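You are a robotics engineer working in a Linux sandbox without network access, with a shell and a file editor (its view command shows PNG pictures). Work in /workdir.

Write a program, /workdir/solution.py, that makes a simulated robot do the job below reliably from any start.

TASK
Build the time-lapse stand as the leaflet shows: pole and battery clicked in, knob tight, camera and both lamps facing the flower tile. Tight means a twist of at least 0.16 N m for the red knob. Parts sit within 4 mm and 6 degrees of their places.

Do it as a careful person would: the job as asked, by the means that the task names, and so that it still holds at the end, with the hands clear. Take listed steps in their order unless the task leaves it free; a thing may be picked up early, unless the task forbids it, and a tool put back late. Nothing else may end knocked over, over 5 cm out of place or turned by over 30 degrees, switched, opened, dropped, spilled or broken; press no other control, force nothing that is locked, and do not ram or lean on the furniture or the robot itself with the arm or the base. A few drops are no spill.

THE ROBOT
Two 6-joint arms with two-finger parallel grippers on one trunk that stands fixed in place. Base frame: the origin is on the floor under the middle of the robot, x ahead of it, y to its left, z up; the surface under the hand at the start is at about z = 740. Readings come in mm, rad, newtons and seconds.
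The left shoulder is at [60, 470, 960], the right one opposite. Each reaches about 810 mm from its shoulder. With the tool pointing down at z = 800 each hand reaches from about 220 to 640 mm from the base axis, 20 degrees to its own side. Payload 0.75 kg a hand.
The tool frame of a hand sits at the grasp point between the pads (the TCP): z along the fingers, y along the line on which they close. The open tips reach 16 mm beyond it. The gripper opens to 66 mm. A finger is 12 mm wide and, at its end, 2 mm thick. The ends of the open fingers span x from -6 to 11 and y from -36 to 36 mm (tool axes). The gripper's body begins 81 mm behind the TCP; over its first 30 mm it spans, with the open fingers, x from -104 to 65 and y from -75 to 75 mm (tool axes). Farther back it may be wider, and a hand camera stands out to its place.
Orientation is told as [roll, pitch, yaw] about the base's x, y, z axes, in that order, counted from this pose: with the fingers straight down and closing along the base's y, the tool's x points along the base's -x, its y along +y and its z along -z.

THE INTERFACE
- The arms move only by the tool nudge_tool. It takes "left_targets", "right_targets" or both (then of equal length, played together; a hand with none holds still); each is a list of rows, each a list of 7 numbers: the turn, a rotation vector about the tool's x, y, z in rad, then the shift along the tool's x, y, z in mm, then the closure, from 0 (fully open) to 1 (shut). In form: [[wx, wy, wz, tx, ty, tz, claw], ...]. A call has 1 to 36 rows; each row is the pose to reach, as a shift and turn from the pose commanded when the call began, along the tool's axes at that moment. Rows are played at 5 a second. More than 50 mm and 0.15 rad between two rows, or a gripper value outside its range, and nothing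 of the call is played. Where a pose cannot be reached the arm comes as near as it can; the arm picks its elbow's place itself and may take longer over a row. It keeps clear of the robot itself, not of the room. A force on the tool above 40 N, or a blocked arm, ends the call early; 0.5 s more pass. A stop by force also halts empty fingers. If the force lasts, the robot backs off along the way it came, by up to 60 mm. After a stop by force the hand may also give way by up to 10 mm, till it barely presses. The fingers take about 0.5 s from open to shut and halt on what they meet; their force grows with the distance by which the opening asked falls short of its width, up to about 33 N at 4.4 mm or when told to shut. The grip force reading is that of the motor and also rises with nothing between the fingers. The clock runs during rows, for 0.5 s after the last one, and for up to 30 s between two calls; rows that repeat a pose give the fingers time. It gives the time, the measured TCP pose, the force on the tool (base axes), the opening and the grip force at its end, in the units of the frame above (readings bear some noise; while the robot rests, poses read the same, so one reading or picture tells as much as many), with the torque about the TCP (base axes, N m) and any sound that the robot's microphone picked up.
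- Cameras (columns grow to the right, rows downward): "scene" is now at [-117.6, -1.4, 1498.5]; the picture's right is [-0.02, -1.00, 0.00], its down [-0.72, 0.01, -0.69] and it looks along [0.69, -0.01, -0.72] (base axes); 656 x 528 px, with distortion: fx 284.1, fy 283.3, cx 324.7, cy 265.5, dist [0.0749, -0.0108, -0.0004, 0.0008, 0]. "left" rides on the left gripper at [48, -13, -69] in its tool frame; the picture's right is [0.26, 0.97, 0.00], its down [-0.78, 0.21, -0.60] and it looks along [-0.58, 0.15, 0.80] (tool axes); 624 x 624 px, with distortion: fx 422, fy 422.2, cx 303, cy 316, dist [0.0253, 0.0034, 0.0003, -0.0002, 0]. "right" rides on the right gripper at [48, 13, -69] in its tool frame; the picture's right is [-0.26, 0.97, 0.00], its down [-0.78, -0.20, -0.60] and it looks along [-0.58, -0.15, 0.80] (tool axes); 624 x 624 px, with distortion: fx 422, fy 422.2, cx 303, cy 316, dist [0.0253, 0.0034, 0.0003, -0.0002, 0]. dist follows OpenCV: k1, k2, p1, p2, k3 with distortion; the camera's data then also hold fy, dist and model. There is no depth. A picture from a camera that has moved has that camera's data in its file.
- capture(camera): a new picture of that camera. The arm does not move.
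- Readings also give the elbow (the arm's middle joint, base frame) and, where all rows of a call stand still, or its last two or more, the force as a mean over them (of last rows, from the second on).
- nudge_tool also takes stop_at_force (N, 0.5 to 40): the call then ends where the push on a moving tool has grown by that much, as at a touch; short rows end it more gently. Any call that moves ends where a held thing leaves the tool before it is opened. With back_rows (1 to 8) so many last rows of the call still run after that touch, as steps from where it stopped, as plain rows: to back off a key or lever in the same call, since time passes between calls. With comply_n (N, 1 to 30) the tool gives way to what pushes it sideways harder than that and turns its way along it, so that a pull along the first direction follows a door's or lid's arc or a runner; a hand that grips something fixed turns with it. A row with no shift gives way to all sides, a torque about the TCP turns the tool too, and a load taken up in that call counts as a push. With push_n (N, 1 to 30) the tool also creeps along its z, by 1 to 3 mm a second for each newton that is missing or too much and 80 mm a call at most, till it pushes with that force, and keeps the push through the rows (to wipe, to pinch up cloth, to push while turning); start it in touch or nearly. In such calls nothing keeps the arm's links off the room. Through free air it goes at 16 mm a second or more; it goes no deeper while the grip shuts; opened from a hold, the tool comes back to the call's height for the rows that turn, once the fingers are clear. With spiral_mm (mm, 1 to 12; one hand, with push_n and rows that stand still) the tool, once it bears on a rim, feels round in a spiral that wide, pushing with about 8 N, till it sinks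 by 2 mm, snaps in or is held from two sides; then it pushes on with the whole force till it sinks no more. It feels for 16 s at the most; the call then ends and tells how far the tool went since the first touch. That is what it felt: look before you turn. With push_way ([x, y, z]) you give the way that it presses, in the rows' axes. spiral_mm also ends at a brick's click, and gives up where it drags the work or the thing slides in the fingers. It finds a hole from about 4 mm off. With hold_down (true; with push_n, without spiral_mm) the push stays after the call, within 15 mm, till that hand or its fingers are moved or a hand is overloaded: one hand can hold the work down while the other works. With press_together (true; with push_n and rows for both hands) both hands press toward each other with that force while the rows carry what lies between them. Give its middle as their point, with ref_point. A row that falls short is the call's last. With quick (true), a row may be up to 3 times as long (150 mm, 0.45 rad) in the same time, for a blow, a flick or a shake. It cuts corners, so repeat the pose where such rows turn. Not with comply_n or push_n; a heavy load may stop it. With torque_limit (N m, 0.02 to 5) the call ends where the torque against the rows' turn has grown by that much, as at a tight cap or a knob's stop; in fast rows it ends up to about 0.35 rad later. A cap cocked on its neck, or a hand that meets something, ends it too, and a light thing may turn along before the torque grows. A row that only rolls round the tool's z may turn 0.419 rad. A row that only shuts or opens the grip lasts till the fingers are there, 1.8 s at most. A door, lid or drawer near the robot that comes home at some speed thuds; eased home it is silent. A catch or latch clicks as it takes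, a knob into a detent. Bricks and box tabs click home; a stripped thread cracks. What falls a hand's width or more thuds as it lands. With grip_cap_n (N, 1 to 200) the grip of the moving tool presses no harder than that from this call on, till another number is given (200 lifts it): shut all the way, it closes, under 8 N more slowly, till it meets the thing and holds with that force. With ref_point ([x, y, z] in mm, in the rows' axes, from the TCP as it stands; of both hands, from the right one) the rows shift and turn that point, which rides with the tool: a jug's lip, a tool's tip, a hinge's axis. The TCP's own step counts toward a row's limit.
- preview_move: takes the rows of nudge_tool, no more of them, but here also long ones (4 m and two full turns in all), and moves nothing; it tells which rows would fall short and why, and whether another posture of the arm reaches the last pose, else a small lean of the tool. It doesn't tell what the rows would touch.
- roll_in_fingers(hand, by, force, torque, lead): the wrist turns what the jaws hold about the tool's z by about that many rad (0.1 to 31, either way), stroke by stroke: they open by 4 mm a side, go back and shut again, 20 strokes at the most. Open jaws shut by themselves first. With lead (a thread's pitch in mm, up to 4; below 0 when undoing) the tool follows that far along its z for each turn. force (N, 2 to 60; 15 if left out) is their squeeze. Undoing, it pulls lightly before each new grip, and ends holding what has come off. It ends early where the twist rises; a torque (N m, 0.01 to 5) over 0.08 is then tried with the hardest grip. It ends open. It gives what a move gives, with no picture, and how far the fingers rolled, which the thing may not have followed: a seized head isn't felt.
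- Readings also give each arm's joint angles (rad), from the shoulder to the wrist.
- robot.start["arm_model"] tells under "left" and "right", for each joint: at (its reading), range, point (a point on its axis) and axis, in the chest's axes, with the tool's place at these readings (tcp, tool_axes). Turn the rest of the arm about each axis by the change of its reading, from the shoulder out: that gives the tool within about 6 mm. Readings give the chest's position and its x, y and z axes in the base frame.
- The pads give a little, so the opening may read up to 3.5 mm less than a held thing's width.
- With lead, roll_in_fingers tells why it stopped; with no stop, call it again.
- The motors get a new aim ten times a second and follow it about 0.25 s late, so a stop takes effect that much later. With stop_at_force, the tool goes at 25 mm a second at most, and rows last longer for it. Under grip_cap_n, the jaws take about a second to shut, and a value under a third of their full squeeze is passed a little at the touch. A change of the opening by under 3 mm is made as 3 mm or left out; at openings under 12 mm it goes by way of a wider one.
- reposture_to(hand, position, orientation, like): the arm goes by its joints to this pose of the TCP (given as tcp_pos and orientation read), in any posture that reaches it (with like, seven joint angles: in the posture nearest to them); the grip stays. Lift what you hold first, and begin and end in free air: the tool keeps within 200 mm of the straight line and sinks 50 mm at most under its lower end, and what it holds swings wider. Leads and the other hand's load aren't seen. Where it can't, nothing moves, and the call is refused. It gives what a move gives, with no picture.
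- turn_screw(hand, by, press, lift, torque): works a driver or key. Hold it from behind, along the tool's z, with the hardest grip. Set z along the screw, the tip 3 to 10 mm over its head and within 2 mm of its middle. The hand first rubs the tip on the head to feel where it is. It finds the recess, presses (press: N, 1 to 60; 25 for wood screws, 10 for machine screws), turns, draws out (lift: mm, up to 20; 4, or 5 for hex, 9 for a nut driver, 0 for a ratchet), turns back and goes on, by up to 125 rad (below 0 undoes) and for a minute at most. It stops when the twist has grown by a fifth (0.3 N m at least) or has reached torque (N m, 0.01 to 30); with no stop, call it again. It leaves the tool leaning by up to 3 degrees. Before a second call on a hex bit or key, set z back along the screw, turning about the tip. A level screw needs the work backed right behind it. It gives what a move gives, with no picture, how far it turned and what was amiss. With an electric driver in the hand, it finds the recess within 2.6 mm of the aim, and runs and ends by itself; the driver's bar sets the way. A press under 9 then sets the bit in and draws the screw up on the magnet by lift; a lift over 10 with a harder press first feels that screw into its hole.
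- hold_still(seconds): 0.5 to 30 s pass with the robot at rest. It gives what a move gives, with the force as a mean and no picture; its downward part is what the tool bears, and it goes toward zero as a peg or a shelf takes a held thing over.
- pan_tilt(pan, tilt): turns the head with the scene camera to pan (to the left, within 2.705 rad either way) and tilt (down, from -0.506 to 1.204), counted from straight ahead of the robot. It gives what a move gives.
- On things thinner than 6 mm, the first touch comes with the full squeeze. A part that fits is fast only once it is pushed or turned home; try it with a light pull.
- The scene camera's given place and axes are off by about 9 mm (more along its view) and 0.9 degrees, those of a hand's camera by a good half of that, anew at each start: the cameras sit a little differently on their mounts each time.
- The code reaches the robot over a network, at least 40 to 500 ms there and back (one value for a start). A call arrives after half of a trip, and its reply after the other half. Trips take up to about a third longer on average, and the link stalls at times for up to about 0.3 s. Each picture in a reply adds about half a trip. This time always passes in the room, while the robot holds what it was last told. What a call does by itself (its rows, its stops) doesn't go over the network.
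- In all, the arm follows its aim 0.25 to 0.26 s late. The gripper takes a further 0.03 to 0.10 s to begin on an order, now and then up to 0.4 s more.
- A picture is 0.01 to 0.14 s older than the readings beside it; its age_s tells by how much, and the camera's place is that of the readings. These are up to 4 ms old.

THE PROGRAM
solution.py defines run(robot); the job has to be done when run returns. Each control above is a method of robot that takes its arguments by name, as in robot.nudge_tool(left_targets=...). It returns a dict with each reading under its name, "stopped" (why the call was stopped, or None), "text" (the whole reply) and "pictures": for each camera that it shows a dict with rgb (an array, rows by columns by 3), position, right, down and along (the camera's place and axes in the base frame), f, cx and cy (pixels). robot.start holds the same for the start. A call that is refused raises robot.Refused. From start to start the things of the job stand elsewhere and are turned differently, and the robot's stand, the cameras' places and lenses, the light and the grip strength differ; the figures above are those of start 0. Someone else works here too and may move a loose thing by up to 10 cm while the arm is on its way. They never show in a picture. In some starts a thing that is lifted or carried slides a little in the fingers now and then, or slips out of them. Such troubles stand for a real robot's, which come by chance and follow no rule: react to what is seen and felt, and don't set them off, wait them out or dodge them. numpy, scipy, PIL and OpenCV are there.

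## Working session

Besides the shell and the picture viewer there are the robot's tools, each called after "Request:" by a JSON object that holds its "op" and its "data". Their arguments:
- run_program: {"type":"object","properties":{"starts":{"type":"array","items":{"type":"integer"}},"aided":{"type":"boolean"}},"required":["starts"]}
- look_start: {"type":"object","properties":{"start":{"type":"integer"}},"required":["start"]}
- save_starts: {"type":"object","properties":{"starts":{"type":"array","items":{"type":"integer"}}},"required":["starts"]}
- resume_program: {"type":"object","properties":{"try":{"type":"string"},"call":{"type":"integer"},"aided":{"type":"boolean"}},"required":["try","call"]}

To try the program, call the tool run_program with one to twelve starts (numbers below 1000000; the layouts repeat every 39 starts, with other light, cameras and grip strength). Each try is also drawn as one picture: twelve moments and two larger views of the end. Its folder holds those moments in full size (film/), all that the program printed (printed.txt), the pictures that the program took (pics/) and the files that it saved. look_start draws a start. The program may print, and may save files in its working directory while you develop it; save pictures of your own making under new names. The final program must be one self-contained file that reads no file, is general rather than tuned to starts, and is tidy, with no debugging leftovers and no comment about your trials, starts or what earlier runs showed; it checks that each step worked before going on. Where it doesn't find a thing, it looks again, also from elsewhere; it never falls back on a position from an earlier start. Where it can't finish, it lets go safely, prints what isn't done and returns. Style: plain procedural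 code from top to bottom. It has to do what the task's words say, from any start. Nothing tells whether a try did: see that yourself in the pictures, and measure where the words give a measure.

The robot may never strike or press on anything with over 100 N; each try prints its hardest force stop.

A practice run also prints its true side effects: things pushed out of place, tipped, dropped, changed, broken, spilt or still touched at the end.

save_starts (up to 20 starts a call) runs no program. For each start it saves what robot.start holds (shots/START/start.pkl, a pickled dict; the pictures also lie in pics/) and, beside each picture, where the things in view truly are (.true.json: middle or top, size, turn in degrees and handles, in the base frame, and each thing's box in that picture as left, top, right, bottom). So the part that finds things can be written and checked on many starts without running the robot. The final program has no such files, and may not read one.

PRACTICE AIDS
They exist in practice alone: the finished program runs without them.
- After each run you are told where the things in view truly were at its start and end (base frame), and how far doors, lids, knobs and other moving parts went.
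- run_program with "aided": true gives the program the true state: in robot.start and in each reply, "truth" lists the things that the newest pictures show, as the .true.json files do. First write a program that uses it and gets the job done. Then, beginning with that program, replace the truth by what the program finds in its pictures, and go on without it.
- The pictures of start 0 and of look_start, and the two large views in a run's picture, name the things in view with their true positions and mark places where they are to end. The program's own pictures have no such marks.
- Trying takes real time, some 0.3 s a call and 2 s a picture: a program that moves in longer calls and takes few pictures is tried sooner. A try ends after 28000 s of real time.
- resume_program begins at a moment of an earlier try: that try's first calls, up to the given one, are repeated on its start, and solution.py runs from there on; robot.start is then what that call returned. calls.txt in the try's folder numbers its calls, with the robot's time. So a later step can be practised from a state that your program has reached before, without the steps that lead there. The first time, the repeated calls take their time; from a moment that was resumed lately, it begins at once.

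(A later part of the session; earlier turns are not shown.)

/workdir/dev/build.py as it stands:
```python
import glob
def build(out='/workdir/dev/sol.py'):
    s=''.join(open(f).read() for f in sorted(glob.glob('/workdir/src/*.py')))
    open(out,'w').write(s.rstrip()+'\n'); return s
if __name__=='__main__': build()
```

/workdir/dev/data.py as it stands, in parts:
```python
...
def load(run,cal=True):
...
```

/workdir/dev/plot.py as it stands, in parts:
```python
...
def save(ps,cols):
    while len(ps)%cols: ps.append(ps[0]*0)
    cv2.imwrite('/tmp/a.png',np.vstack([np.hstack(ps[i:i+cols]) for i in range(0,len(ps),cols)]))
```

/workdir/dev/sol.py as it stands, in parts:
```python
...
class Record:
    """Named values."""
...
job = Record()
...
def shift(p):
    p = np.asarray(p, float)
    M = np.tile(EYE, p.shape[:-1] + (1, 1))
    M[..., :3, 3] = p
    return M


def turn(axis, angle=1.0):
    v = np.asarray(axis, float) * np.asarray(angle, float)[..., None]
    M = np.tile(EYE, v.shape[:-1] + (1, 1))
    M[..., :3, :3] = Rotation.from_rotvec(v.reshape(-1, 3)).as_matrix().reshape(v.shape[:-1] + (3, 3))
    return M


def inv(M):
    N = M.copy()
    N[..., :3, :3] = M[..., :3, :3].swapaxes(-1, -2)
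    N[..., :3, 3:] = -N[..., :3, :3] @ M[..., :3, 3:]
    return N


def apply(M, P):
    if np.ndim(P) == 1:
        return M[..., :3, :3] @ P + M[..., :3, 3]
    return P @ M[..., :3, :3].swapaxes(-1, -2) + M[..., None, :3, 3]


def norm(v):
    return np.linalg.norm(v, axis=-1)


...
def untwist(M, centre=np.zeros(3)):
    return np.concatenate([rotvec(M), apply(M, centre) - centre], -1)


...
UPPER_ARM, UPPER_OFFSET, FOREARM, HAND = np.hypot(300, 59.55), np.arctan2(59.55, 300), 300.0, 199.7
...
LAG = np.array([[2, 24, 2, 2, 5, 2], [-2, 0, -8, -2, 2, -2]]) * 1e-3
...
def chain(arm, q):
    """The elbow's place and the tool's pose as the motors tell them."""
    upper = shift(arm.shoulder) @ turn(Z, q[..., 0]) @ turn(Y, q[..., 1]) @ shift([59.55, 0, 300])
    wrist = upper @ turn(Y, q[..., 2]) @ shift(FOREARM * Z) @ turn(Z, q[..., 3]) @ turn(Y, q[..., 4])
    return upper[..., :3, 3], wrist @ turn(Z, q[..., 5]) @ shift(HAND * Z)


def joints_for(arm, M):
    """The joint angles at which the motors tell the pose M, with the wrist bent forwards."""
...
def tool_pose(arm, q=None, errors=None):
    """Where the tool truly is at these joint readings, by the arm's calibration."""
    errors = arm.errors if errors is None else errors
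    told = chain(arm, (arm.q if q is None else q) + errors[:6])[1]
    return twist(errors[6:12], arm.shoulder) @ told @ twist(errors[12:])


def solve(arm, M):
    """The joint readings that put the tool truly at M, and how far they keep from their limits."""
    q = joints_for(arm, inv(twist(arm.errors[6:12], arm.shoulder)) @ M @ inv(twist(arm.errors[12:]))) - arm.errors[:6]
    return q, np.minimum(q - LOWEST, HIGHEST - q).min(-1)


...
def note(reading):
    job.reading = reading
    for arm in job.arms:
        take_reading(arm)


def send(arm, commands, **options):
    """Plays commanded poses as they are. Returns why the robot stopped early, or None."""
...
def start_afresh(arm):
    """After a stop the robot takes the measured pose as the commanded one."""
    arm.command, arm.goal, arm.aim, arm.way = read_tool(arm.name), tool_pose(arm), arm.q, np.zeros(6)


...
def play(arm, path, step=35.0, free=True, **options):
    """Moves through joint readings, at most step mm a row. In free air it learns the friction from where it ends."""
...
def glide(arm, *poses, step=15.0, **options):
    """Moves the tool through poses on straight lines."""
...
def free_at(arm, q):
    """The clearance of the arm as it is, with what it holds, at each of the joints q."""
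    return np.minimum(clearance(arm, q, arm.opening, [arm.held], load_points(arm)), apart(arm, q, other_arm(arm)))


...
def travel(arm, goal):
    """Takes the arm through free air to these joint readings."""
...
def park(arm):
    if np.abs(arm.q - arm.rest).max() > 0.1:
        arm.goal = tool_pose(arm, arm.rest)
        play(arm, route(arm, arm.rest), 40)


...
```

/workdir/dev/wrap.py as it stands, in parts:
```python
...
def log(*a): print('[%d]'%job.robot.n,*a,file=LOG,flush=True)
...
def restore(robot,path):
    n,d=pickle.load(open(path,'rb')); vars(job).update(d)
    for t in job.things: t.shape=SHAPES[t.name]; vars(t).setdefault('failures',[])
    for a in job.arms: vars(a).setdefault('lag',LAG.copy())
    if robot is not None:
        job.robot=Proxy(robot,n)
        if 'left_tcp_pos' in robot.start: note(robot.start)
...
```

View /workdir/start0/pics/000_scene.png

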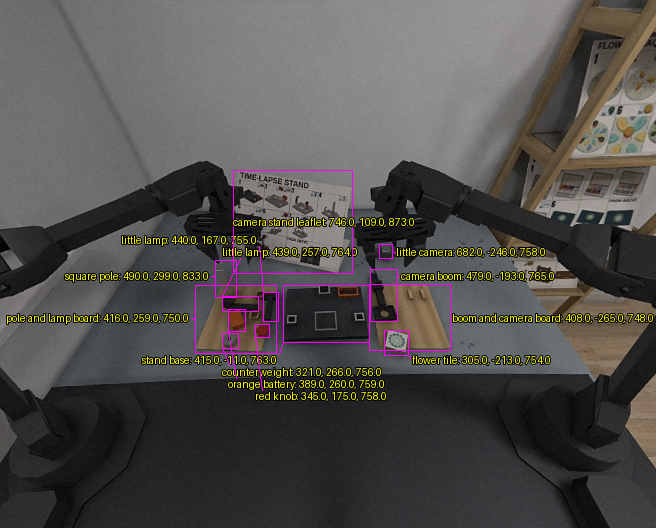

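```bash
cd /workdir; ls shots | tr '\n' ' '; ls shots/0 shots/0/pics; python - <<'E'
import json,glob
for s in range(39):
    f=glob.glob('shots/%d/**/*scene*.true.json'%s,recursive=True)
    if not f: print(s,'none'); continue
    d=json.load(open(f[0]))
    if s==0: print(json.dumps(d)[:1500])
    break
E
```

```text
0 1 10 11 12 13 14 15 16 17 18 19 2 20 21 22 23 24 25 26 27 28 29 3 30 31 32 33 34 35 36 37 38 4 5 6 7 8 9 shots/0:
pics
start.pkl

shots/0/pics:
000_left.json
000_left.png
000_left.true.json
000_right.json
000_right.png
000_right.true.json
000_scene.json
000_scene.png
000_scene.true.json
{"time_s": 0.0, "things": [{"name": "stand base", "centre": [415.0, -11.0, 763.0], "size": [250.0, 190.0, 46.0], "yaw": -89.0, "tilt": 0, "foot_top_z": [740.0, 786.0], "box": [283, 285, 369, 342]}, {"name": "flower tile", "centre": [305.0, -213.0, 754.0], "size": [56.0, 56.0, 16.0], "yaw": -110.0, "tilt": 0, "foot_top_z": [746.0, 762.0], "box": [384, 330, 408, 355]}, {"name": "camera boom", "centre": [479.0, -193.0, 765.0], "size": [67.0, 196.0, 38.0], "yaw": -86.0, "tilt": 0, "foot_top_z": [746.0, 784.0], "box": [370, 269, 397, 321]}, {"name": "counterweight", "centre": [321.0, 266.0, 756.0], "size": [38.0, 38.0, 20.0], "yaw": 87.0, "tilt": 0, "foot_top_z": [746.0, 766.0], "box": [222, 333, 238, 348]}, {"name": "little camera", "centre": [682.0, -246.0, 758.0], "size": [56.0, 40.0, 37.0], "yaw": 0.0, "tilt": 0, "foot_top_z": [740.0, 777.0], "box": [379, 244, 392, 258]}, {"name": "little lamp", "centre": [439.0, 257.0, 764.0], "size": [44.0, 31.0, 108.0], "yaw": 67.0, "tilt": 81, "foot_top_z": [733.0, 796.0], "box": [222, 296, 258, 311]}, {"name": "little lamp", "centre": [440.0, 167.0, 755.0], "size": [44.0, 31.0, 108.0], "yaw": 89.0, "tilt": 82, "foot_top_z": [732.0, 778.0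], "box": [263, 292, 278, 321]}, {"name": "orange battery", "centre": [389.0, 260.0, 759.0], "size": [56.0, 26.0, 36.0], "yaw": -155.0, "tilt": 90, "foot_top_z": [746.0, 772.0], "box": [228, 309, 245, 331]}, {"name": "square pole", "centre": [490.0, 299.0, 833.0], "size": [26.0, 26.0, 174.0], "yaw": -95.0,
```

```bash
cd /workdir; cat > dev/lay.py <<'E'
import json,glob,sys
N={'stand base':'BASE','flower tile':'ti','camera boom':'bo','counterweight':'w','little camera':'ca','little lamp':'la','orange battery':'ba','square pole':'po','red knob':'k','pole and lamp board':'LB','boom and camera board':'BB','camera stand leaflet':'LF'}
def things(s):
    out={}
    for c in('scene','left','right'):
        d=json.load(open('/workdir/shots/%d/pics/000_%s.true.json'%(s,c)))
        for t in d['things']: out[(t['name'],tuple(t['centre']))]=t
    return list(out.values())
if __name__=='__main__':
  for s in range(39):
    T=things(s)
    print(s,' '.join('%s(%d,%d|%d%s)'%(N.get(t['name'],t['name']),t['centre'][0],t['centre'][1],t['yaw'],'/%d'%t['tilt'] if t.get('tilt') else '') for t in sorted(T,key=lambda t:N.get(t['name'],t['name'])) if N.get(t['name']) not in('LB','BB','LF',None)))
E
python dev/lay.py
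```

```text
0 BASE(415,-11|-89) ba(389,260|-155/90) bo(479,-193|-86) ca(682,-246|0) k(345,175|26) la(439,257|67/81) la(440,167|89/82) po(490,299|-95) ti(305,-213|-110) w(321,266|87)
1 BASE(563,-59|-88) ba(509,261|-76) bo(460,-323|-92) ca(639,-369|70) k(458,151|-76) la(525,202|107/82) la(533,138|-91/82) po(586,280|-76) ti(539,-420|-53/8) w(425,220|-66)
2 BASE(569,42|-88) ba(521,390|103/90) bo(501,-206|94) ca(667,-244|77) k(424,272|-95) la(601,283|38/84) la(525,232|25/96) po(587,352|-95) ti(428,-299|-94) w(436,327|166)
3 BASE(445,58|-87) ba(452,371|-99/90) bo(368,-128|-88) ca(663,-281|62) k(315,320|-7) la(510,299|77/86) la(408,286|-99) po(504,367|-99) ti(319,-292|-75) w(327,385|-144)
4 BASE(502,-65|-95) ba(530,222|77/90) bo(505,-282|-95) ca(666,-228|50) k(435,148|-65) la(575,123|-76/90) la(494,149|-92) po(578,242|-92) ti(406,-400|25) w(432,273|50)
5 BASE(473,-13|176) ba(344,260|9/90) bo(408,-253|-170) ca(566,-363|69/90) k(331,183|78) la(428,344|-43/79) la(396,200|-90) po(478,295|-90) ti(288,-328|95) w(343,320|-65)
6 BASE(492,27|-90) ba(515,301|4/90) bo(393,-174|-82) ca(563,-254|-85) k(343,192|-112) la(457,217|-28/95) la(374,265|-48/82) po(478,345|-90) ti(321,-300|180) w(323,345|-90)
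7 BASE(453,-27|-4) ba(482,266|86/90) bo(450,-206|-85) ca(599,-334|-15/30) k(369,223|-113) la(447,162|-1/95) la(565,205|2/83) po(528,295|-90) ti(338,-326|59) w(371,340|-174)
8 BASE(541,-85|0) ba(448,292|-76/90) bo(518,-250|-84) ca(531,-434|-109/30) k(418,177|115) la(357,88|-103/82) la(463,80|133/79) po(528,245|-90) ti(363,-391|-42) w(356,246|140)
9 BASE(528,129|-179) ba(503,433|-16/90) bo(463,-122|-80) ca(664,-249|-74) k(554,275|55) la(576,348|70/82) la(465,356|-110/82) po(578,395|-90) ti(419,-234|-76) w(419,438|-27)
10 BASE(464,85|158) ba(369,439|100/90) bo(420,-119|-87) ca(582,-250|-110/90) k(321,283|94) la(458,309|-160/90) la(387,330|-171/91) po(482,399|-90) ti(298,-261|124/8) w(307,390|17)
11 BASE(443,-82|7) ba(328,82|90/90) bo(448,-276|85) ca(478,-365|-90) k(515,106|96) la(460,190|-136) la(382,178|-64/82) po(478,245|-90) ti(300,-422|-86/10) w(306,222|121)
12 BASE(526,-55|-20) ba(448,245|-90) bo(438,-261|-85) ca(543,-419|114/30) k(356,179|-58) la(527,122|82/82) la(552,188|90/86) po(528,245|-90) ti(395,-404|-68) w(393,274|92)
13 BASE(592,24|4) ba(531,380|-83) bo(531,-168|-91) ca(628,-296|102/3) k(500,178|66) la(585,218|56/86) la(542,285|-83) po(611,390|-83) ti(420,-273|-64) w(457,370|-83)
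14 BASE(475,-12|-93) ba(444,323|-157/90) bo(380,-232|-70) ca(657,-321|-122) k(389,264|-74) la(502,183|-19/86) la(370,187|-72/86) po(536,294|-91) ti(367,-359|-100) w(371,343|155)
15 BASE(523,-55|-90) ba(530,247|-98) bo(486,-291|-84) ca(628,-344|17/30) k(420,182|92) la(569,113|50) la(515,153|-98) po(609,236|-98) ti(404,-402|-110) w(456,257|-98)
16 BASE(411,-62|-88) ba(412,256|-92) bo(477,-279|95) ca(588,-404|-105) k(322,180|179) la(519,128|-72/79) la(428,185|117/90) po(492,253|-92) ti(302,-360|66) w(336,272|77)
17 BASE(481,-67|172) ba(396,98|-167/90) bo(368,-298|-89) ca(545,-302|-54) k(472,278|-1) la(369,222|82/82) la(304,146|175/81) po(478,229|-96) ti(286,-424|-167) w(507,153|-67)
18 BASE(457,56|-94) ba(375,323|-78/90) bo(363,-169|91) ca(522,-295|116/2) k(322,292|97) la(442,267|156/82) la(299,393|45/79) po(478,345|-90) ti(299,-311|162) w(308,210|-121)
19 BASE(408,10|-88) ba(398,295|-90) bo(406,-225|103) ca(550,-347|175) k(345,198|166) la(492,247|117/85) la(323,250|-89/85) po(478,295|-90) ti(286,-360|-8) w(340,310|-81)
20 BASE(503,37|-90) ba(472,394|-27/90) bo(420,-156|-91) ca(529,-288|-42/2) k(373,250|-90) la(526,250|-90) la(420,225|-168/79) po(528,345|-90) ti(339,-290|21) w(350,368|-168)
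21 BASE(423,45|-90) ba(418,348|-75/90) bo(406,-169|-93) ca(581,-113|147) k(300,218|-109) la(476,297|75/82) la(388,207|-109/79) po(480,349|-93) ti(289,-241|95) w(328,391|-3)
22 BASE(485,-90|173) ba(448,245|-90) bo(470,-281|-83) ca(587,-361|-166/2) k(391,88|-119/53) la(514,200|-66/82) la(446,150|-90) po(528,245|-90) ti(392,-412|-29) w(447,80|32)
23 BASE(444,34|-91) ba(413,349|24/90) bo(411,-163|-90) ca(589,-223|56) k(323,250|-90) la(510,276|61/86) la(422,195|-88/83) po(478,345|-90) ti(289,-295|-88) w(311,388|17)
24 BASE(430,-19|-92) ba(396,311|-98) bo(394,-229|-91) ca(562,-222|-110) k(346,251|-7) la(443,258|80/82) la(385,182|87/82) po(475,301|-98) ti(305,-335|98) w(322,321|-98)
25 BASE(522,-59|-84) ba(486,295|109/90) bo(461,-263|-90) ca(616,-324|106) k(398,197|-15) la(358,102|-124/82) la(462,175|-92) po(546,268|-92) ti(331,-424|112/10) w(406,290|156)
26 BASE(482,59|-2) ba(435,360|145/90) bo(398,-111|-97/7) ca(600,-250|111) k(371,288|-148) la(520,284|117/82) la(424,193|-87/83) po(528,345|-90) ti(331,-227|154/8) w(361,354|54)
27 BASE(473,-55|-90) ba(401,283|-178/90) bo(379,-242|99) ca(536,-409|71/2) k(379,183|-3) la(547,113|87/90) la(442,166|116/82) po(537,228|-93) ti(328,-408|-37/7) w(382,235|-93)
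28 BASE(459,46|-92) ba(468,367|112/90) bo(429,-183|-81) ca(547,-286|45/3) k(388,301|18) la(561,244|-2/84) la(446,250|-90) po(528,345|-90) ti(344,-307|93) w(379,374|137)
29 BASE(535,-23|179) ba(431,342|-116/90) bo(378,-211|-99) ca(695,-253|156) k(392,193|-156) la(464,132|-90/82) la(408,99|-160/81) po(528,295|-90) ti(355,-346|-175) w(402,259|169)
30 BASE(458,95|-90) ba(440,417|-169/90) bo(427,-84|92) ca(617,-181|22) k(362,340|-77) la(500,345|-90) la(420,344|-90) po(501,440|-90) ti(292,-202|-23) w(335,404|179)
31 BASE(510,-7|-89) ba(465,341|-129/90) bo(461,-213|-90) ca(567,-329|1/2) k(392,160|104) la(551,234|142/91) la(446,200|-90) po(528,295|-90) ti(327,-332|-148/7) w(406,273|-173)
32 BASE(506,2|-90) ba(608,345|173/90) bo(421,-201|79) ca(642,-195|-129) k(551,181|-88) la(623,217|123/95) la(509,239|99/82) po(578,295|-90) ti(391,-348|-140) w(468,297|93)
33 BASE(459,-60|94) ba(495,289|11/90) bo(393,-285|70) ca(669,-344|-25) k(312,268|-44) la(414,230|-29/82) la(362,114|63/85) po(489,245|-91) ti(289,-413|165) w(527,130|-16)
34 BASE(561,-72|-9) ba(418,244|-110/90) bo(513,-256|-93) ca(574,-362|-93) k(416,156|-94) la(606,150|137/93) la(457,108|73/85) po(577,241|-94) ti(451,-376|-4) w(618,287|100)
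35 BASE(556,-13|175) ba(492,341|160/90) bo(521,-181|-92) ca(619,-356|-146) k(426,179|-149) la(576,200|-90) la(591,339|-156/95) po(578,295|-90) ti(385,-347|63/9) w(422,247|75)
36 BASE(483,-37|-175) ba(301,263|169/90) bo(388,-227|-98) ca(578,-354|118) k(517,134|16/90) la(463,246|-60/82) la(340,181|-15/85) po(474,295|-86) ti(301,-373|-10/11) w(314,323|-23)
37 BASE(492,-45|-172) ba(451,235|-84) bo(485,-269|-93) ca(609,-410|-175/30) k(395,141|-83) la(499,290|106/84) la(458,141|-84) po(530,243|-84) ti(342,-418|-88/9) w(394,271|45)
38 BASE(473,95|-90) ba(462,373|-3/90) bo(541,-107|-105) ca(533,-217|125/4) k(388,283|-78) la(550,258|115/82) la(556,327|88/86) po(538,397|-94) ti(377,-257|-86) w(365,432|71)
```

```bash
cd /workdir; ls runs/014_start32 | head -20; python - <<'E'
import json
d=json.load(open('runs/014_start32/log.json'))
print(type(d), len(d))
x=d[3] if isinstance(d,list) else d
print(str(x)[:900])
E
head -c 900 runs/015_start0/calls.txt; ls runs/015_start0; cat dev/data.py
```

```text
cal.pkl
calls.txt
film
film.png
found.pkl
log.json
pics
printed.txt
solution.py
<class 'dict'> 2
{'log': [{'arm': 'left', 'tag': 'rest', 'pos': [196.8, 420.9, 1152.1]}, {'arm': 'left', 'tag': 'middle', 'pos': [419.5, 110.9, 1165.8]}, {'arm': 'left', 'tag': 'base', 'pos': [434.2, 67.5, 1040.1]}, {'arm': 'left', 'tag': 'base', 'pos': [379.9, 147.4, 1052.9]}, {'arm': 'left', 'tag': 'base', 'pos': [500.3, -5.0, 1049.1]}, {'arm': 'left', 'tag': 'base', 'pos': [332.7, -25.2, 1057.0]}, {'arm': 'left', 'tag': 'base', 'pos': [481.9, -25.4, 1048.6]}, {'arm': 'left', 'tag': 'base', 'pos': [472.3, 85.9, 1093.6]}, {'arm': 'left', 'tag': 'side', 'pos': [441.2, 237.3, 1139.8]}, {'arm': 'left', 'tag': 'side', 'pos': [580.0, 470.2, 1072.9]}, {'arm': 'left', 'tag': 'side', 'pos': [334.6, 450.1, 1080.1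]}, {'arm': 'left', 'tag': 'far', 'pos': [528.9, 228.3, 1102.3]}, {'arm': 'left', 'tag': 'near', 'pos': [364.9, 252.2, 1123.2]}, {'arm': 'left', 'tag': 'leaflet', 'pos': [260.6, 208.7, 1149.4]}, {'arm': 
1 2.3 s nudge_tool
2 4.9 s nudge_tool
3 5.3 s capture
4 8.3 s nudge_tool
5 8.6 s capture
6 18.8 s nudge_tool
7 20.3 s nudge_tool
8 20.6 s capture
9 29.3 s nudge_tool
10 32.1 s nudge_tool
11 32.5 s capture
12 36.9 s nudge_tool
13 37.3 s capture
14 40.2 s nudge_tool
15 40.5 s capture
16 49.2 s nudge_tool
17 50.6 s nudge_tool
18 51.0 s capture
19 55.1 s nudge_tool
20 55.5 s capture
21 59.0 s nudge_tool
22 59.3 s capture
23 61.9 s nudge_tool
24 62.3 s capture
25 66.9 s nudge_tool
26 67.2 s capture
27 70.2 s nudge_tool
28 70.5 s capture
29 72.5 s nudge_tool
30 72.8 s capture
31 78.6 s nudge_tool
32 79.0 s capture
33 81.6 s nudge_tool
34 81.9 s capture
35 85.0 s nudge_tool
36 85.3 s capture
37 94.8 s nudge_tool
38 96.0 s nudge_tool
39 96.3 s capture
40 99.7 s nudge_tool
41 100.0 s capture
42 103.6 s nudge_tool
43 103.9 s capture
44 112.6 s nudge_tool
45 114.4 s nudge_tool
46 114.7 s capture
47calls.txt
ck_survey.pkl
film
film.png
log.txt
pics
printed.txt
solution.py
import sys,glob,json,pickle,os; sys.path.insert(0,'/workdir/dev')
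import build; build.build()
from sol import *
import sol
np.set_printoptions(precision=2,suppress=True,linewidth=180)
RUNS=sorted(glob.glob('/workdir/runs/01[234]_start*'),key=lambda r:int(r.split('start')[1]))
NAMES={'stand base':'base','flower tile':'tile','camera boom':'boom','counterweight':'weight','little camera':'camera','little lamp':'lamp','orange battery':'battery','square pole':'pole','red knob':'knob','pole and lamp board':'lamp board','boom and camera board':'boom board','camera stand leaflet':'leaflet'}
def picture(f):
    p=json.load(open(f[:-4]+'.json')); p['rgb']=cv2.imread(f)[:,:,::-1].copy(); return p
def true_pose(t,sg=1):
    k=NAMES[t['name']]
    return shift(t['centre'])@turn(Z,np.radians(t['yaw']))@turn(X,sg*np.radians(t['tilt']))@shift(-SHAPES[k].middle)
def begin(run):
    s=int(run.split('start')[1]); st=pickle.load(open(f'/workdir/shots/{s%39}/start.pkl','rb'))
    job.reading,job.random,job.things=st,np.random.default_rng(0),[]
    job.floor,job.back=925,610
    job.arms=[make_arm('left',1),make_arm('right',-1)]
def load(run,cal=True):
    begin(run); L=json.load(open(run+'/log.json'))
    fs=[f for f in sorted(glob.glob(run+'/pics/*.png')) if '/000_' not in f]
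    if cal:
        c=pickle.load(open(run+'/cal.pkl','rb'))
        for a in job.arms: a.mount,a.errors=c[a.name]; a.doubt=(0.005,1.5)
    V=[]
    for f,l in zip(fs,L['log']):
        v=make_view(job.arms[l['arm']=='right'],picture(f)); v.tag=l['tag']; V.append(v)
    T=[]
    for n,ts in L['truth'].items():
        for t in ts:
            if not any(u['name']==n and np.abs(np.subtract(u['centre'],t['centre'])).max()<4 for u in T): T.append(t)
    return V,T,(c if cal else None)
def draw(view,items,crop=None,size=400,gamma=0.6):
    im=np.clip(255*(view.image/200.)**gamma,0,255).astype(np.uint8); H,W=im.shape[:2]
    pts=[]
    for s,M in items:
        l=inv(view.pose)@M; pts.append(project(view,apply(l,visible_edges(s,l,view,[(finger_shape(view.opening),inv(view.arm.mount))])[0])))
    x0,y0,s=0,0,max(H,W)
    if crop is not None and len(pts[0]):
        a,b=pts[0].min(0),pts[0].max(0); s=(b-a).max()+2*crop; x0,y0=(a+b)/2-s/2
    k=size/s
    im=cv2.warpAffine(im,np.array([[k,0,-k*x0],[0,k,-k*y0]]),(size,size),flags=cv2.INTER_CUBIC)
    for j,p in enumerate(pts):
        for u,v in p: cv2.circle(im,(int((u-x0)*k*16),int((v-y0)*k*16)),12,[(0,255,0),(255,0,255),(0,255,255),(255,255,0),(255,0,0),(0,0,255)][j%6],-1,cv2.LINE_AA,4)
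    return im[::-1,::-1].copy()
def sheet(ims,cols,out='/tmp/a.png'):
    ims=list(ims)
    while len(ims)%cols: ims.append(0*ims[0])
    cv2.imwrite(out,np.vstack([np.hstack(ims[i:i+cols]) for i in range(0,len(ims),cols)])[:,:,::-1])
```

```bash
cd /workdir; cat > solution.py <<'E'
import sys; sys.path.insert(0,'/workdir/dev')
from wrap import *
def run(robot):
    s=os.getcwd().split('start')[1]
    restore(robot,'/workdir/runs/015_start%s/ck_survey.pkl'%s)
    rng=np.random.default_rng(int(s)); D=[]
    for arm in job.arms:
        n=0
        while n<70:
            p=[rng.uniform(250,600),arm.side*rng.uniform(-100,420),rng.uniform(800,1000)]
            M=shift(p)@turn(Z,rng.uniform(-3,3))@turn(Y,np.pi+rng.uniform(0,1.0))@turn(Z,rng.uniform(-3,3))
            q,m=solve(arm,M)
            if m<0.08 or abs(q[3])>1.6: continue
            way=rng.choice([-1,1],6); qa=q-way*0.05
            if free_at(arm,np.array([q,qa])).min()<29: continue
            try:
                arm.lag=LAG.copy(); travel(arm,qa)
            except Trouble as e: continue
            n+=1
            for k in range(2):
                arm.lag=LAG.copy(); play(arm,[q],free=False)
                D.append(np.r_[arm.side,q,arm.way,joints_for(arm,arm.command),arm.q,arm.force]); q=qa
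        park(arm)
    np.save('fr.npy',np.array(D))
E
python dev/build.py
```

```text
(no output)
```

Request:
{"op": "resume_program", "data": {"try": "015_start0", "call": 63}}

```text
start 0: the program ran to its end; ended at 1102 s after 430 calls; force stops 0; side effects: none; picture: runs/028_start0/film.png
truly, at the start (base frame, mm): stand base middle [415.0, -11.0, 763.0], turned -89.0 degrees; flower tile middle [305.0, -213.0, 754.0], turned -110.0 degrees; camera boom middle [479.0, -193.0, 765.0], turned -86.0 degrees; counterweight middle [321.0, 266.0, 756.0], turned 87.0 degrees; little camera middle [682.0, -246.0, 758.0], turned 0.0 degrees; little lamp middle [439.0, 257.0, 764.0], turned 67.0 degrees; little lamp middle [440.0, 167.0, 755.0], turned 89.0 degrees; orange battery middle [389.0, 260.0, 759.0], turned -155.0 degrees; square pole middle [490.0, 299.0, 833.0], turned -95.0 degrees; red knob middle [345.0, 175.0, 758.0], turned 26.0 degrees; pole and lamp board middle [416.0, 259.0, 750.0], turned -94.0 degrees; boom and camera board middle [408.0, -265.0, 748.0], turned -90.0 degrees; camera stand leaflet middle [746.0, 109.0, 873.0], turned -108.0 degrees
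truly, at the end (base frame, mm): stand base middle [415.0, -11.0, 763.0], turned -89.0 degrees; flower tile middle [305.0, -213.0, 754.0], turned -110.0 degrees; camera boom middle [479.0, -193.0, 765.0], turned -86.0 degrees; counterweight middle [321.0, 266.0, 756.0], turned 87.0 degrees; little camera middle [682.0, -246.0, 758.0], turned 0.0 degrees; little lamp middle [439.0, 257.0, 764.0], turned 67.0 degrees; little lamp middle [440.0, 167.0, 755.0], turned 89.0 degrees; orange battery middle [389.0, 260.0, 759.0], turned -155.0 degrees; square pole middle [490.0, 299.0, 833.0], turned -95.0 degrees; red knob middle [345.0, 175.0, 758.0], turned 26.0 degrees; boom and camera board middle [408.0, -265.0, 748.0], turned -90.0 degrees; pole and lamp board middle [416.0, 259.0, 750.0], turned -94.0 degrees
```

Request:
{"op": "resume_program", "data": {"try": "015_start7", "call": 65}}

```text
start 7: the program ran to its end; ended at 1096 s after 432 calls; force stops 0; side effects: none; picture: runs/029_start7/film.png
truly, at the start (base frame, mm): stand base middle [453.0, -27.0, 763.0], turned -4.0 degrees; flower tile middle [338.0, -326.0, 754.0], turned 59.0 degrees; camera boom middle [450.0, -206.0, 765.0], turned -85.0 degrees; counterweight middle [371.0, 340.0, 756.0], turned -174.0 degrees; little camera middle [599.0, -334.0, 761.0], turned -15.0 degrees; little lamp middle [447.0, 162.0, 760.0], turned -1.0 degrees; little lamp middle [565.0, 205.0, 755.0], turned 2.0 degrees; orange battery middle [482.0, 266.0, 759.0], turned 86.0 degrees; square pole middle [528.0, 295.0, 833.0], turned -90.0 degrees; red knob middle [369.0, 223.0, 758.0], turned -113.0 degrees; pole and lamp board middle [458.0, 250.0, 750.0], turned -90.0 degrees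; boom and camera board middle [452.0, -258.0, 748.0], turned -85.0 degrees; camera stand leaflet middle [786.0, -23.0, 873.0], turned -75.0 degrees
truly, at the end (base frame, mm): stand base middle [453.0, -27.0, 763.0], turned -4.0 degrees; flower tile middle [338.0, -326.0, 754.0], turned 59.0 degrees; camera boom middle [450.0, -206.0, 765.0], turned -85.0 degrees; counterweight middle [371.0, 340.0, 756.0], turned -174.0 degrees; little camera middle [599.0, -334.0, 761.0], turned -15.0 degrees; little lamp middle [447.0, 162.0, 760.0], turned -1.0 degrees; little lamp middle [565.0, 205.0, 755.0], turned 2.0 degrees; orange battery middle [482.0, 266.0, 759.0], turned 86.0 degrees; square pole middle [528.0, 295.0, 833.0], turned -90.0 degrees; red knob middle [369.0, 223.0, 758.0], turned -113.0 degrees; boom and camera board middle [452.0, -258.0, 748.0], turned -85.0 degrees; pole and lamp board middle [458.0, 250.0, 750.0], turned -90.0 degrees
```

```bash
cd /workdir; cat > dev/fric.py <<'E'
import sys; sys.path.insert(0,'/workdir/dev')
from sol import *
np.set_printoptions(precision=2,suppress=True,linewidth=180)
for run in('028_start0','029_start7'):
  A=np.load('/workdir/runs/%s/fr.npy'%run)
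  for side in(1,-1):
    D=A[A[:,0]==side]; arm=Record(shoulder=np.array([60,470*side,960.]))
    way,c,q=D[:,7:13],D[:,13:19],D[:,19:25]
    e=(q-c)*1e3
    el,T=chain(arm,q); wr=apply(T,-HAND*Z); rad=np.c_[np.cos(q[:,0]),np.sin(q[:,0]),0*q[:,0]]
    r=lambda P:((P-arm.shoulder)*rad).sum(1)/1000
    re,rw,rt=r(el),r(wr),r(T[:,:3,3])
    print(run,side)
    for j in range(6):
        o=''
        for w in(-1,1):
            i=way[:,j]*w>0.9
            F={1:np.c_[re*0+1,re,rw-re,rt-rw],2:np.c_[re*0+1,rw-re,rt-rw]}.get(j,np.c_[re*0+1])[i]
            k=np.linalg.lstsq(F,e[i,j],rcond=None)[0]
            o+='  way%+d %s res %.1f (raw %.1f)'%(w,k,(e[i,j]-F@k).std(),e[i,j].std())
        print(' ',j,o)
E
python dev/fric.py
```

```text
028_start0 1
  0   way-1 [2.13] res 3.9 (raw 3.9)  way+1 [1.25] res 3.3 (raw 3.3)
  1   way-1 [-5.37 79.02 50.9  38.31] res 6.6 (raw 9.7)  way+1 [ -7.25  20.43 -11.46  32.96] res 6.0 (raw 6.5)
  2   way-1 [ 13.02 -27.6  -25.38] res 11.2 (raw 11.4)  way+1 [  9.57 -71.33   8.43] res 8.6 (raw 8.8)
  3   way-1 [3.98] res 8.5 (raw 8.5)  way+1 [-6.15] res 7.2 (raw 7.2)
  4   way-1 [6.85] res 5.9 (raw 5.9)  way+1 [-1.96] res 6.4 (raw 6.4)
  5   way-1 [6.57] res 7.8 (raw 7.8)  way+1 [-1.79] res 7.1 (raw 7.1)
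028_start0 -1
  0   way-1 [0.73] res 2.9 (raw 2.9)  way+1 [0.21] res 3.6 (raw 3.6)
  1   way-1 [-16.53 111.68  72.38   8.56] res 4.8 (raw 9.6)  way+1 [-11.1   61.73 -23.35  11.98] res 4.4 (raw 5.7)
  2   way-1 [  34.14 -113.64   18.88] res 7.8 (raw 8.6)  way+1 [ -9.35 -11.98   4.51] res 8.5 (raw 8.5)
  3   way-1 [8.31] res 7.4 (raw 7.4)  way+1 [-0.31] res 7.1 (raw 7.1)
  4   way-1 [9.26] res 5.5 (raw 5.5)  way+1 [-0.77] res 5.2 (raw 5.2)
  5   way-1 [0.62] res 7.0 (raw 7.0)  way+1 [-5.84] res 6.9 (raw 6.9)
029_start7 1
  0   way-1 [0.99] res 3.0 (raw 3.0)  way+1 [0.43] res 3.1 (raw 3.1)
  1   way-1 [-8.98 77.09 53.8  16.5 ] res 4.0 (raw 7.9)  way+1 [-18.84  34.49  16.71  12.3 ] res 5.1 (raw 5.9)
  2   way-1 [  37.29 -102.83   -5.4 ] res 9.1 (raw 9.3)  way+1 [  5.45 -45.43  13.43] res 6.7 (raw 6.8)
  3   way-1 [2.] res 6.3 (raw 6.3)  way+1 [-4.53] res 7.8 (raw 7.8)
  4   way-1 [5.86] res 5.5 (raw 5.5)  way+1 [-3.47] res 5.2 (raw 5.2)
  5   way-1 [5.26] res 5.0 (raw 5.0)  way+1 [-0.59] res 6.6 (raw 6.6)
029_start7 -1
  0   way-1 [-0.03] res 3.0 (raw 3.0)  way+1 [-0.9] res 3.2 (raw 3.2)
  1   way-1 [-10.1   73.66  63.9   14.89] res 4.5 (raw 8.4)  way+1 [-17.26  21.    21.5   14.63] res 4.8 (raw 5.2)
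  2   way-1 [  35.58 -103.05    0.92] res 7.7 (raw 8.1)  way+1 [  2.87 -36.9    1.02] res 7.5 (raw 7.6)
  3   way-1 [7.5] res 6.1 (raw 6.1)  way+1 [0.22] res 5.7 (raw 5.7)
  4   way-1 [7.37] res 5.7 (raw 5.7)  way+1 [-1.95] res 6.0 (raw 6.0)
  5   way-1 [-0.42] res 5.6 (raw 5.6)  way+1 [-7.5] res 5.0 (raw 5.0)
```

```bash
cd /workdir; cat > /tmp/f2.py <<'E'
import sys; sys.path.insert(0,'/workdir/dev')
from sol import *
np.set_printoptions(precision=1,suppress=True,linewidth=180)
A=np.load('/workdir/runs/029_start7/fr.npy')
D=A[A[:,0]==1]; arm=Record(shoulder=np.array([60,470,960.]))
way,c,q=D[:,7:13],D[:,13:19],D[:,19:25]
e=(q-c)*1e3
for i in range(24):
    Tq,Tc=chain(arm,q[i])[1],chain(arm,c[i])[1]
    x=untwist(Tq@inv(Tc),Tc[:3,3]); 
    print(way[i].astype(int),q[i],e[i],x[:3]*1e3,x[3:],D[i,25:])
for j in range(6):
    r=e[:,j].copy()
    for w in(-1,1): r[way[:,j]*w>0]-=r[way[:,j]*w>0].mean()
    print(j,[round(np.corrcoef(r[:-k],r[k:])[0,1],2) for k in(1,2,3,4,8)], round(np.corrcoef(r[::2],r[1::2])[0,1],2))
E
python /tmp/f2.py
```

```text
[ 1 -1 -1  1 -1  1] [-0.4  0.3  1.5  0.2  1.3 -2.8] [  2.2  21.2   5.7 -10.9   3.5   0.8] [ 1.7 32.2  4.9] [ -2.7  -0.1 -11.1] [ 0.4 -0.2 -3.6]
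[-1  1  1 -1  1 -1] [-0.4  0.3  1.6  0.2  1.4 -2.9] [ -0.6  -6.2 -15.3  -1.3  -0.7   2. ] [-10.8 -19.1  -2.2] [ 4.3 -2.6  6.2] [1.2 0.5 1.5]
[ 1  1  1  1  1 -1] [-0.3  0.2  1.8 -0.2  1.1 -1.4] [ -3.5 -12.1   1.  -12.4  -8.4   8.1] [-15.9 -16.8  -5.3] [ 0.7 -3.8  5. ] [ 0.9 -0.4  2. ]
[-1 -1 -1 -1 -1  1] [-0.3  0.1  1.8 -0.2  1.1 -1.4] [  2.5  15.6  14.8 -10.7   3.2   7.7] [ 2.6 33.1 -2.5] [ -4.3   0.6 -11.3] [ 0.6  0.  -2.6]
[ 1 -1  1 -1 -1 -1] [ 0.   0.3  1.7 -0.4  1.6  0.6] [  0.2  22.5 -12.4  -1.1   8.5   6.9] [-5.9 15.  -7.8] [ 1.5 -0.1 -4.4] [ 9.2  0.9 -0.5]
[-1  1 -1  1  1  1] [-0.   0.4  1.7 -0.4  1.6  0.6] [  4.3  -6.5   8.9 -10.2  -3.1   3.5] [-10.2  -1.4   7.3] [-1.2 -0.5  1. ] [-7.8  0.2 -0.9]
[-1  1  1  1  1  1] [-1.   0.8  1.2  0.3  0.6  0.6] [ -0.6 -12.7   5.2   6.2  -8.9  -7.3] [-13.6 -10.5   1. ] [ 0.8 -1.3  7.1] [-0.6 -0.6  1. ]
[ 1 -1 -1 -1 -1 -1] [-0.9  0.7  1.1  0.2  0.6  0.6] [ 1.9 25.5 11.2 -4.   8.1 15.3] [40.8 23.2 -7. ] [ -2.4   4.9 -22.6] [ 0.1 -1.9 -4. ]
[ 1  1  1 -1 -1  1] [-0.7  0.6  1.2  0.   1.8  1.7] [ -0.8  -6.5 -15.3   3.    9.   -8.2] [ -3.8 -14.1   5.9] [ 1.8 -1.4  6.7] [ 1.  -0.8  2.9]
[-1 -1 -1  1  1 -1] [-0.8  0.5  1.2  0.1  1.9  1.7] [-1.3 19.3  7.6 -2.1  0.5  3.4] [17.3 21.9 -4.2] [-1.6  0.3 -9.8] [ 0.5 -0.7 -4. ]
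[-1 -1  1 -1 -1 -1] [-0.6  0.2  1.8 -0.5  1.7 -2.2] [ -1.1  15.2 -10.3   2.1   2.3   2.5] [ 3.6  4.4 -4.8] [ 1.9 -1.3 -2.8] [ 7.4 -4.9 -0.2]
[ 1  1 -1  1  1  1] [-0.6  0.3  1.7 -0.5  1.7 -2.2] [  1.5 -13.8   8.7  -5.2  -6.9   4.4] [-11.9  -8.1   3.2] [-1.   0.   2.5] [-5.9  3.8 -1.9]
[ 1 -1 -1  1 -1  1] [-1.1  0.4  1.2 -0.1  1.3 -2.5] [-0.8 19.3  9.8  6.5  6.8 -2.1] [35.3  9.2  0.5] [ -0.4   2.9 -13.5] [ 2.5 -3.3 -2.9]
[-1  1  1 -1  1 -1] [-1.2  0.5  1.3 -0.1  1.4 -2.6] [ -0.9 -13.8   5.9  13.   -8.    4.3] [-10.5 -18.   -6.5] [2.1 0.6 4.8] [ 0.1 -0.1  1.2]
[ 1 -1  1 -1 -1  1] [ 0.   0.3  1.9 -0.5  1.4 -2.4] [-0.3 15.1 -6.3 -3.2 10.1  6.2] [-8.  14.7 -7.3] [-0.4 -0.8 -2.4] [ 8.   0.6 -1.5]
[-1  1 -1  1  1 -1] [-0.   0.3  1.9 -0.4  1.5 -2.5] [  3.3 -14.9  15.5 -12.4  -3.7  11.8] [-14.4  -7.3   2.4] [-2.7 -1.1  2.7] [-7.2  0.   0.7]
[ 1 -1  1 -1 -1 -1] [-1.1  0.8  0.9  0.6  0.8 -0.5] [ 4.4 28.  -7.8  8.5  6.8  7.7] [32.1  1.3  2.5] [  4.1   2.  -15.5] [  7.9 -15.3   0.3]
[-1  1 -1  1  1  1] [-1.2  0.8  0.8  0.7  0.9 -0.5] [ -4.3 -11.6  21.5   0.8  -3.   -5.6] [ 3.4  4.2 -2.6] [-3.8  1.1 -0.7] [-6.1 13.6 -1.5]
[ 1  1  1 -1  1 -1] [-0.8  0.3  1.5 -0.1  1.6 -0.3] [ -2.9 -10.   -5.6   5.2  -7.3   3.4] [-13.3 -19.5  -6.4] [ 1.6 -1.8  4.9] [-0.6 -1.6  2.8]
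[-1 -1 -1  1 -1  1] [-0.8  0.2  1.4 -0.   1.6 -0.3] [ 4.4 13.5 15.1 -4.5  2.3 -1.5] [20.3 23.8  6. ] [-1.2  2.6 -9.8] [ 0.9 -1.8 -3.2]
[-1 -1  1 -1 -1 -1] [-0.8  0.2  1.7 -0.1  1.6  0.3] [  1.3  14.9 -14.6   3.9  10.9   4.5] [ 9.   6.4 -4.8] [ 2.4 -0.6 -1. ] [ 6.8 -6.1  0.4]
[ 1  1 -1  1  1  1] [-0.7  0.2  1.6 -0.   1.6  0.3] [  3.9 -13.5   8.8  -3.5  -3.3  -1.2] [-7.3 -4.2  6.1] [-1.   1.7  2.5] [-5.8  4.5 -2.1]
[-1  1  1 -1 -1  1] [-0.9  0.5  1.2 -0.2  1.4 -2. ] [-0.6 -8.7 -5.6  9.2  1.4 -6.2] [ -3.4 -14.    4.2] [1.6 0.3 5.7] [ 0.4 -0.5  2.9]
[ 1 -1 -1  1  1 -1] [-0.8  0.5  1.1 -0.2  1.5 -2. ] [ 3.2 19.4 12.5 -3.7 -2.5  7.9] [18.8 20.6 -4.1] [  0.3   1.  -13.6] [ 0.9 -0.7 -3.3]
0 [np.float64(-0.11), np.float64(0.13), np.float64(-0.12), np.float64(0.06), np.float64(-0.05)] 0.0
1 [np.float64(0.27), np.float64(0.0), np.float64(0.06), np.float64(-0.06), np.float64(-0.17)] 0.57
2 [np.float64(0.2), np.float64(0.08), np.float64(0.08), np.float64(-0.04), np.float64(0.1)] 0.39
3 [np.float64(0.38), np.float64(-0.04), np.float64(-0.15), np.float64(-0.15), np.float64(0.05)] 0.61
4 [np.float64(0.28), np.float64(0.04), np.float64(0.0), np.float64(-0.07), np.float64(0.19)] 0.48
5 [np.float64(0.17), np.float64(-0.06), np.float64(-0.12), np.float64(0.01), np.float64(-0.05)] 0.34
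```

```bash
cd /workdir; cat > solution.py <<'E'
import sys; sys.path.insert(0,'/workdir/dev')
from wrap import *
def run(robot):
    restore(robot,'/workdir/runs/015_start0/ck_survey.pkl')
    arm=job.arms[0]; rng=np.random.default_rng(0)
    for p,yaw,lean in (([400,60,900],-np.pi/2,0.7),([330,250,900],0,0.3)):
        M=shift(p)@turn(Z,yaw)@turn(Y,np.pi-lean)
        travel(arm,solve(arm,M)[0]); log('q',arm.q)
        tip=np.array([0,0,40.])
        for mode in ('plain','plain4','force','push','repost','quick'):
            out=[]
            for k in range(12):
                arm.lag=LAG.copy()
                S=shift(rng.normal(size=3)*0.5)@M
                glide(arm,shift(20*Z)@S,S,free=False)
                A=tool_pose(arm); C=arm.command; down=C[:3,:3].T@-Z
                if mode=='plain': send(arm,(shift(-5*Z)@C)[None])
                if mode=='plain4': send(arm,shift(-np.arange(1,11)[:,None]*0.5*Z)@C)
                if mode=='quick': send(arm,(shift(-5*Z)@C)[None],quick=True)
                if mode=='force': send(arm,(shift(-5*Z)@C)[None],stop_at_force=30)
                if mode=='push':
                    send(arm,C[None],push_n=2,push_way=down.tolist()); 
                    if k==0: log(job.reading['text'][:300])
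                if mode=='repost':
                    N=shift(-5*Z)@C; o=Rotation.from_matrix((N@turn(Y,-np.pi))[:3,:3]).as_euler('xyz')
                    note(job.robot.reposture_to(hand='left',position=N[:3,3].tolist(),orientation=o.tolist())); arm.command=N
                B=tool_pose(arm); x=untwist(B@inv(A),apply(A,tip)); out.append(x*[1e3,1e3,1e3,1,1,1])
                if mode=='push': start_afresh(arm)
            out=np.array(out); log(mode,'mean',out.mean(0),'std',out.std(0))
E
python dev/build.py
```

```text
(no output)
```

Request:
{"op": "resume_program", "data": {"try": "015_start0", "call": 63}}

```text
start 0: the program ran to its end; ended at 583 s after 290 calls; force stops 0; side effects: none; picture: runs/030_start0/film.png
truly, at the start (base frame, mm): stand base middle [415.0, -11.0, 763.0], turned -89.0 degrees; flower tile middle [305.0, -213.0, 754.0], turned -110.0 degrees; camera boom middle [479.0, -193.0, 765.0], turned -86.0 degrees; counterweight middle [321.0, 266.0, 756.0], turned 87.0 degrees; little camera middle [682.0, -246.0, 758.0], turned 0.0 degrees; little lamp middle [439.0, 257.0, 764.0], turned 67.0 degrees; little lamp middle [440.0, 167.0, 755.0], turned 89.0 degrees; orange battery middle [389.0, 260.0, 759.0], turned -155.0 degrees; square pole middle [490.0, 299.0, 833.0], turned -95.0 degrees; red knob middle [345.0, 175.0, 758.0], turned 26.0 degrees; pole and lamp board middle [416.0, 259.0, 750.0], turned -94.0 degrees; boom and camera board middle [408.0, -265.0, 748.0], turned -90.0 degrees; camera stand leaflet middle [746.0, 109.0, 873.0], turned -108.0 degrees
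truly, at the end (base frame, mm): stand base middle [415.0, -11.0, 763.0], turned -89.0 degrees; flower tile middle [305.0, -213.0, 754.0], turned -110.0 degrees; camera boom middle [479.0, -193.0, 765.0], turned -86.0 degrees; counterweight middle [321.0, 266.0, 756.0], turned 87.0 degrees; little camera middle [682.0, -246.0, 758.0], turned 0.0 degrees; little lamp middle [439.0, 257.0, 764.0], turned 67.0 degrees; little lamp middle [440.0, 167.0, 755.0], turned 89.0 degrees; orange battery middle [389.0, 260.0, 759.0], turned -155.0 degrees; square pole middle [490.0, 299.0, 833.0], turned -95.0 degrees; red knob middle [345.0, 175.0, 758.0], turned 26.0 degrees; pole and lamp board middle [416.0, 259.0, 750.0], turned -94.0 degrees; boom and camera board middle [408.0, -265.0, 748.0], turned -90.0 degrees; camera stand leaflet middle [746.0, 109.0, 873.0], turned -108.0 degrees
```

```bash
cd /workdir; cut -c1-330 runs/030*/log.txt | grep -v "nudge_tool {'push" | head -40;  grep "nudge_tool {'push" runs/030*/log.txt | head -3
```

```text
[64] q [-0.68  0.43  1.66 -0.84  0.72  1.43]
[88] plain mean [-0.46  1.27  0.09 -0.24 -0.1  -5.21] std [0.98 2.92 2.44 0.68 0.52 0.71]
[112] plain4 mean [ 0.26  3.57  0.79 -0.52  0.11 -6.22] std [2.2  1.71 2.98 0.93 0.53 0.92]
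[136] force mean [-0.99  1.39 -0.33 -0.25 -0.28 -4.53] std [0.96 1.79 1.31 0.54 0.43 0.64]
[138] time: 273.2
left_tcp_pos: [404.0, 64.8, 905.2]
left_orientation: [0.028, -0.712, -1.557]
left_wrist_force: [0.1, -1.2, 2.4]
left_moment: [0.1, 0.06, -0.14]
left_width: 65.9
left_gripper_force: 0.1
left_joint angles: [0.684, 0.421, 0.0, 1.686, 0.846, 0.7, -1.438]
left_elbow: [197.0, 358.0, 1210.1]
ri
[160] push mean [-0.34  0.67  0.31 -0.12 -0.01 -1.31] std [1.15 0.92 1.01 0.3  0.27 0.39]
[184] repost mean [ 0.35  0.78 -0.55 -0.2   0.03 -5.54] std [3.92 2.61 2.39 0.62 0.82 1.86]
[208] quick mean [-1.2  -0.5  -0.41 -0.14 -0.16 -4.99] std [1.25 1.21 1.04 0.34 0.44 0.57]
[209] q [-0.8  -0.03  2.21  0.28  0.75 -1.  ]
[233] plain mean [ 1.1   1.31 -0.8  -0.02  0.1  -5.34] std [0.86 1.69 1.77 0.37 0.47 0.71]
[257] plain4 mean [ 0.64  0.42 -0.45 -0.04  0.01 -5.32] std [2.31 1.71 2.9  0.62 0.69 0.87]
[281] force mean [ 0.95  0.52 -0.61  0.21 -0.06 -5.76] std [1.8  1.51 4.01 0.5  0.74 0.58]
[283] time: 490.1
left_tcp_pos: [327.2, 249.0, 895.9]
left_orientation: [-0.033, -0.296, 0.01]
left_wrist_force: [-0.1, -1.1, 3.1]
left_moment: [0.08, 0.15, 0.06]
left_width: 65.9
left_gripper_force: 0.1
left_joint angles: [0.799, -0.014, 0.0, 2.204, -0.283, 0.742, 0.995]
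left_elbow: [99.1, 430.0, 1260.9]
[305] push mean [ 1.35 -0.25 -1.21  0.08  0.2  -1.28] std [1.73 0.86 0.8  0.23 0.49 0.34]
[329] repost mean [ 2.    0.79  0.32 -0.22  0.38 -5.63] std [1.64 2.1  3.18 0.86 0.67 1.1 ]
[353] quick mean [ 1.26  0.9  -1.25  0.06  0.14 -5.25] std [1.06 1.56 1.5  0.49 0.35 0.61]
```

```bash
cd /workdir; grep -v nudge_tool runs/027*/log.txt | tail -20 | cut -c1-220; cat >> dev/fric.py <<'E'
A=np.vstack([np.load('/workdir/runs/%s/fr.npy'%r) for r in('028_start0','029_start7')])
arm=Record(shoulder=np.array([0,0,0.])); way,c,q=A[:,7:13],A[:,13:19],A[:,19:25]; e=(q-c)*1e3
el,T=chain(arm,q); rw=norm(apply(T,-HAND*Z)[:,:2])/1000
for j in range(6):
    for w in(-1,1):
        i=way[:,j]*w>.9; F=np.c_[rw*0+1,rw-.45][i]; k=np.linalg.lstsq(F,e[i,j],rcond=None)[0]; print(j,w,k,(e[i,j]-F@k).std().round(1))
E
python dev/fric.py | tail -12
```

```text
[189] joint 0 q-c [ -3.6  38.7 -24.4   6.6  18.   -3.9]
[189]  cmd [1, 2, 3, 4, 5, 6, 7, 6, 5, 4, 3, 2, 1, 0, -1, -2, -3]
[189]  got [0.0, 2.9, 2.9, 3.4, 3.7, 4.6, 5.3, 6.2, 7.0, 6.4, 6.4, 6.2, 5.4, 3.3, 2.8, 2.8, 1.9]
[189]  others [7.  7.  8.5 4.2 6.7 7.3]
[205] joint 4 q-c [  1.3  33.5 -21.5   9.2  16.2  -4.4]
[205]  cmd [2, 4, 6, 8, 10, 12, 14, 12, 10, 8, 6, 4, 2, 0, -2, -4]
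[205]  got [-2.4, -4.0, -4.0, -3.3, 0.4, 13.5, 14.9, 16.7, 8.7, 8.0, 8.4, 4.5, -0.6, 0.3, 2.4, 0.5]
[205]  others [ 2.8  6.4 10.7  2.7 20.7  2.4]
[218] joint 3 q-c [ -1.1  25.8 -19.9   6.3  20.6  -4.9]
[218]  cmd [2, 4, 6, 8, 10, 8, 6, 4, 2, 0, -2, -4, -6]
[218]  got [-0.8, 4.3, 4.4, 4.5, 3.6, 3.7, 5.2, 5.2, 2.6, 1.2, 1.2, -0.4, -5.5]
[218]  others [ 0.5  3.8  6.9 10.7 11.7  1.8]
[234] joint 1 q-c [ -0.5  24.1 -19.9   6.8  13.4  -3.7]
[234]  cmd [5, 10, 15, 20, 25, 30, 35, 40, 45, 50, 55, 60, 61, 62, 63, 64]
[234]  got [-0.6, -1.2, -1.4, -0.3, 5.0, 6.5, 16.7, 18.0, 25.1, 26.3, 34.6, 42.3, 43.3, 44.1, 44.0, 45.2]
[234]  others [ 0.9 46.7  7.2  2.6 11.5  3.8]
[256] joint 2 q-c [ -1.6   5.3 -21.6   6.9  20.   -7.4]
[256]  cmd [4, 8, 12, 16, 20, 24, 28, 32, 36, 40, 36, 32, 28, 24, 20, 16, 12, 8, 4, 0, -4, -8]
[256]  got [5.9, 11.5, 16.4, 20.2, 19.7, 21.4, 33.3, 36.3, 33.8, 39.1, 39.4, 39.8, 32.0, 25.0, 19.5, 16.4, 20.4, 6.5, 13.8, -7.8, -9.6, -1.4]
[256]  others [ 1.7  8.4 49.4  4.7 18.3  6.5]
0 -1 [  0.79 -15.03] 3.0
0 1 [ 0.37 11.29] 3.2
1 -1 [21.4 78. ] 5.6
1 1 [-7.08 24.41] 5.5
2 -1 [  5.74 -42.4 ] 8.9
2 1 [ -9.39 -23.48] 8.0
3 -1 [5.47 1.51] 7.6
3 1 [-2.61  7.25] 7.5
4 -1 [ 7.52 16.54] 5.6
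4 1 [-1.85 17.37] 5.6
5 -1 [ 2.97 -2.9 ] 7.1
5 1 [-4.01 -7.26] 7.0
```

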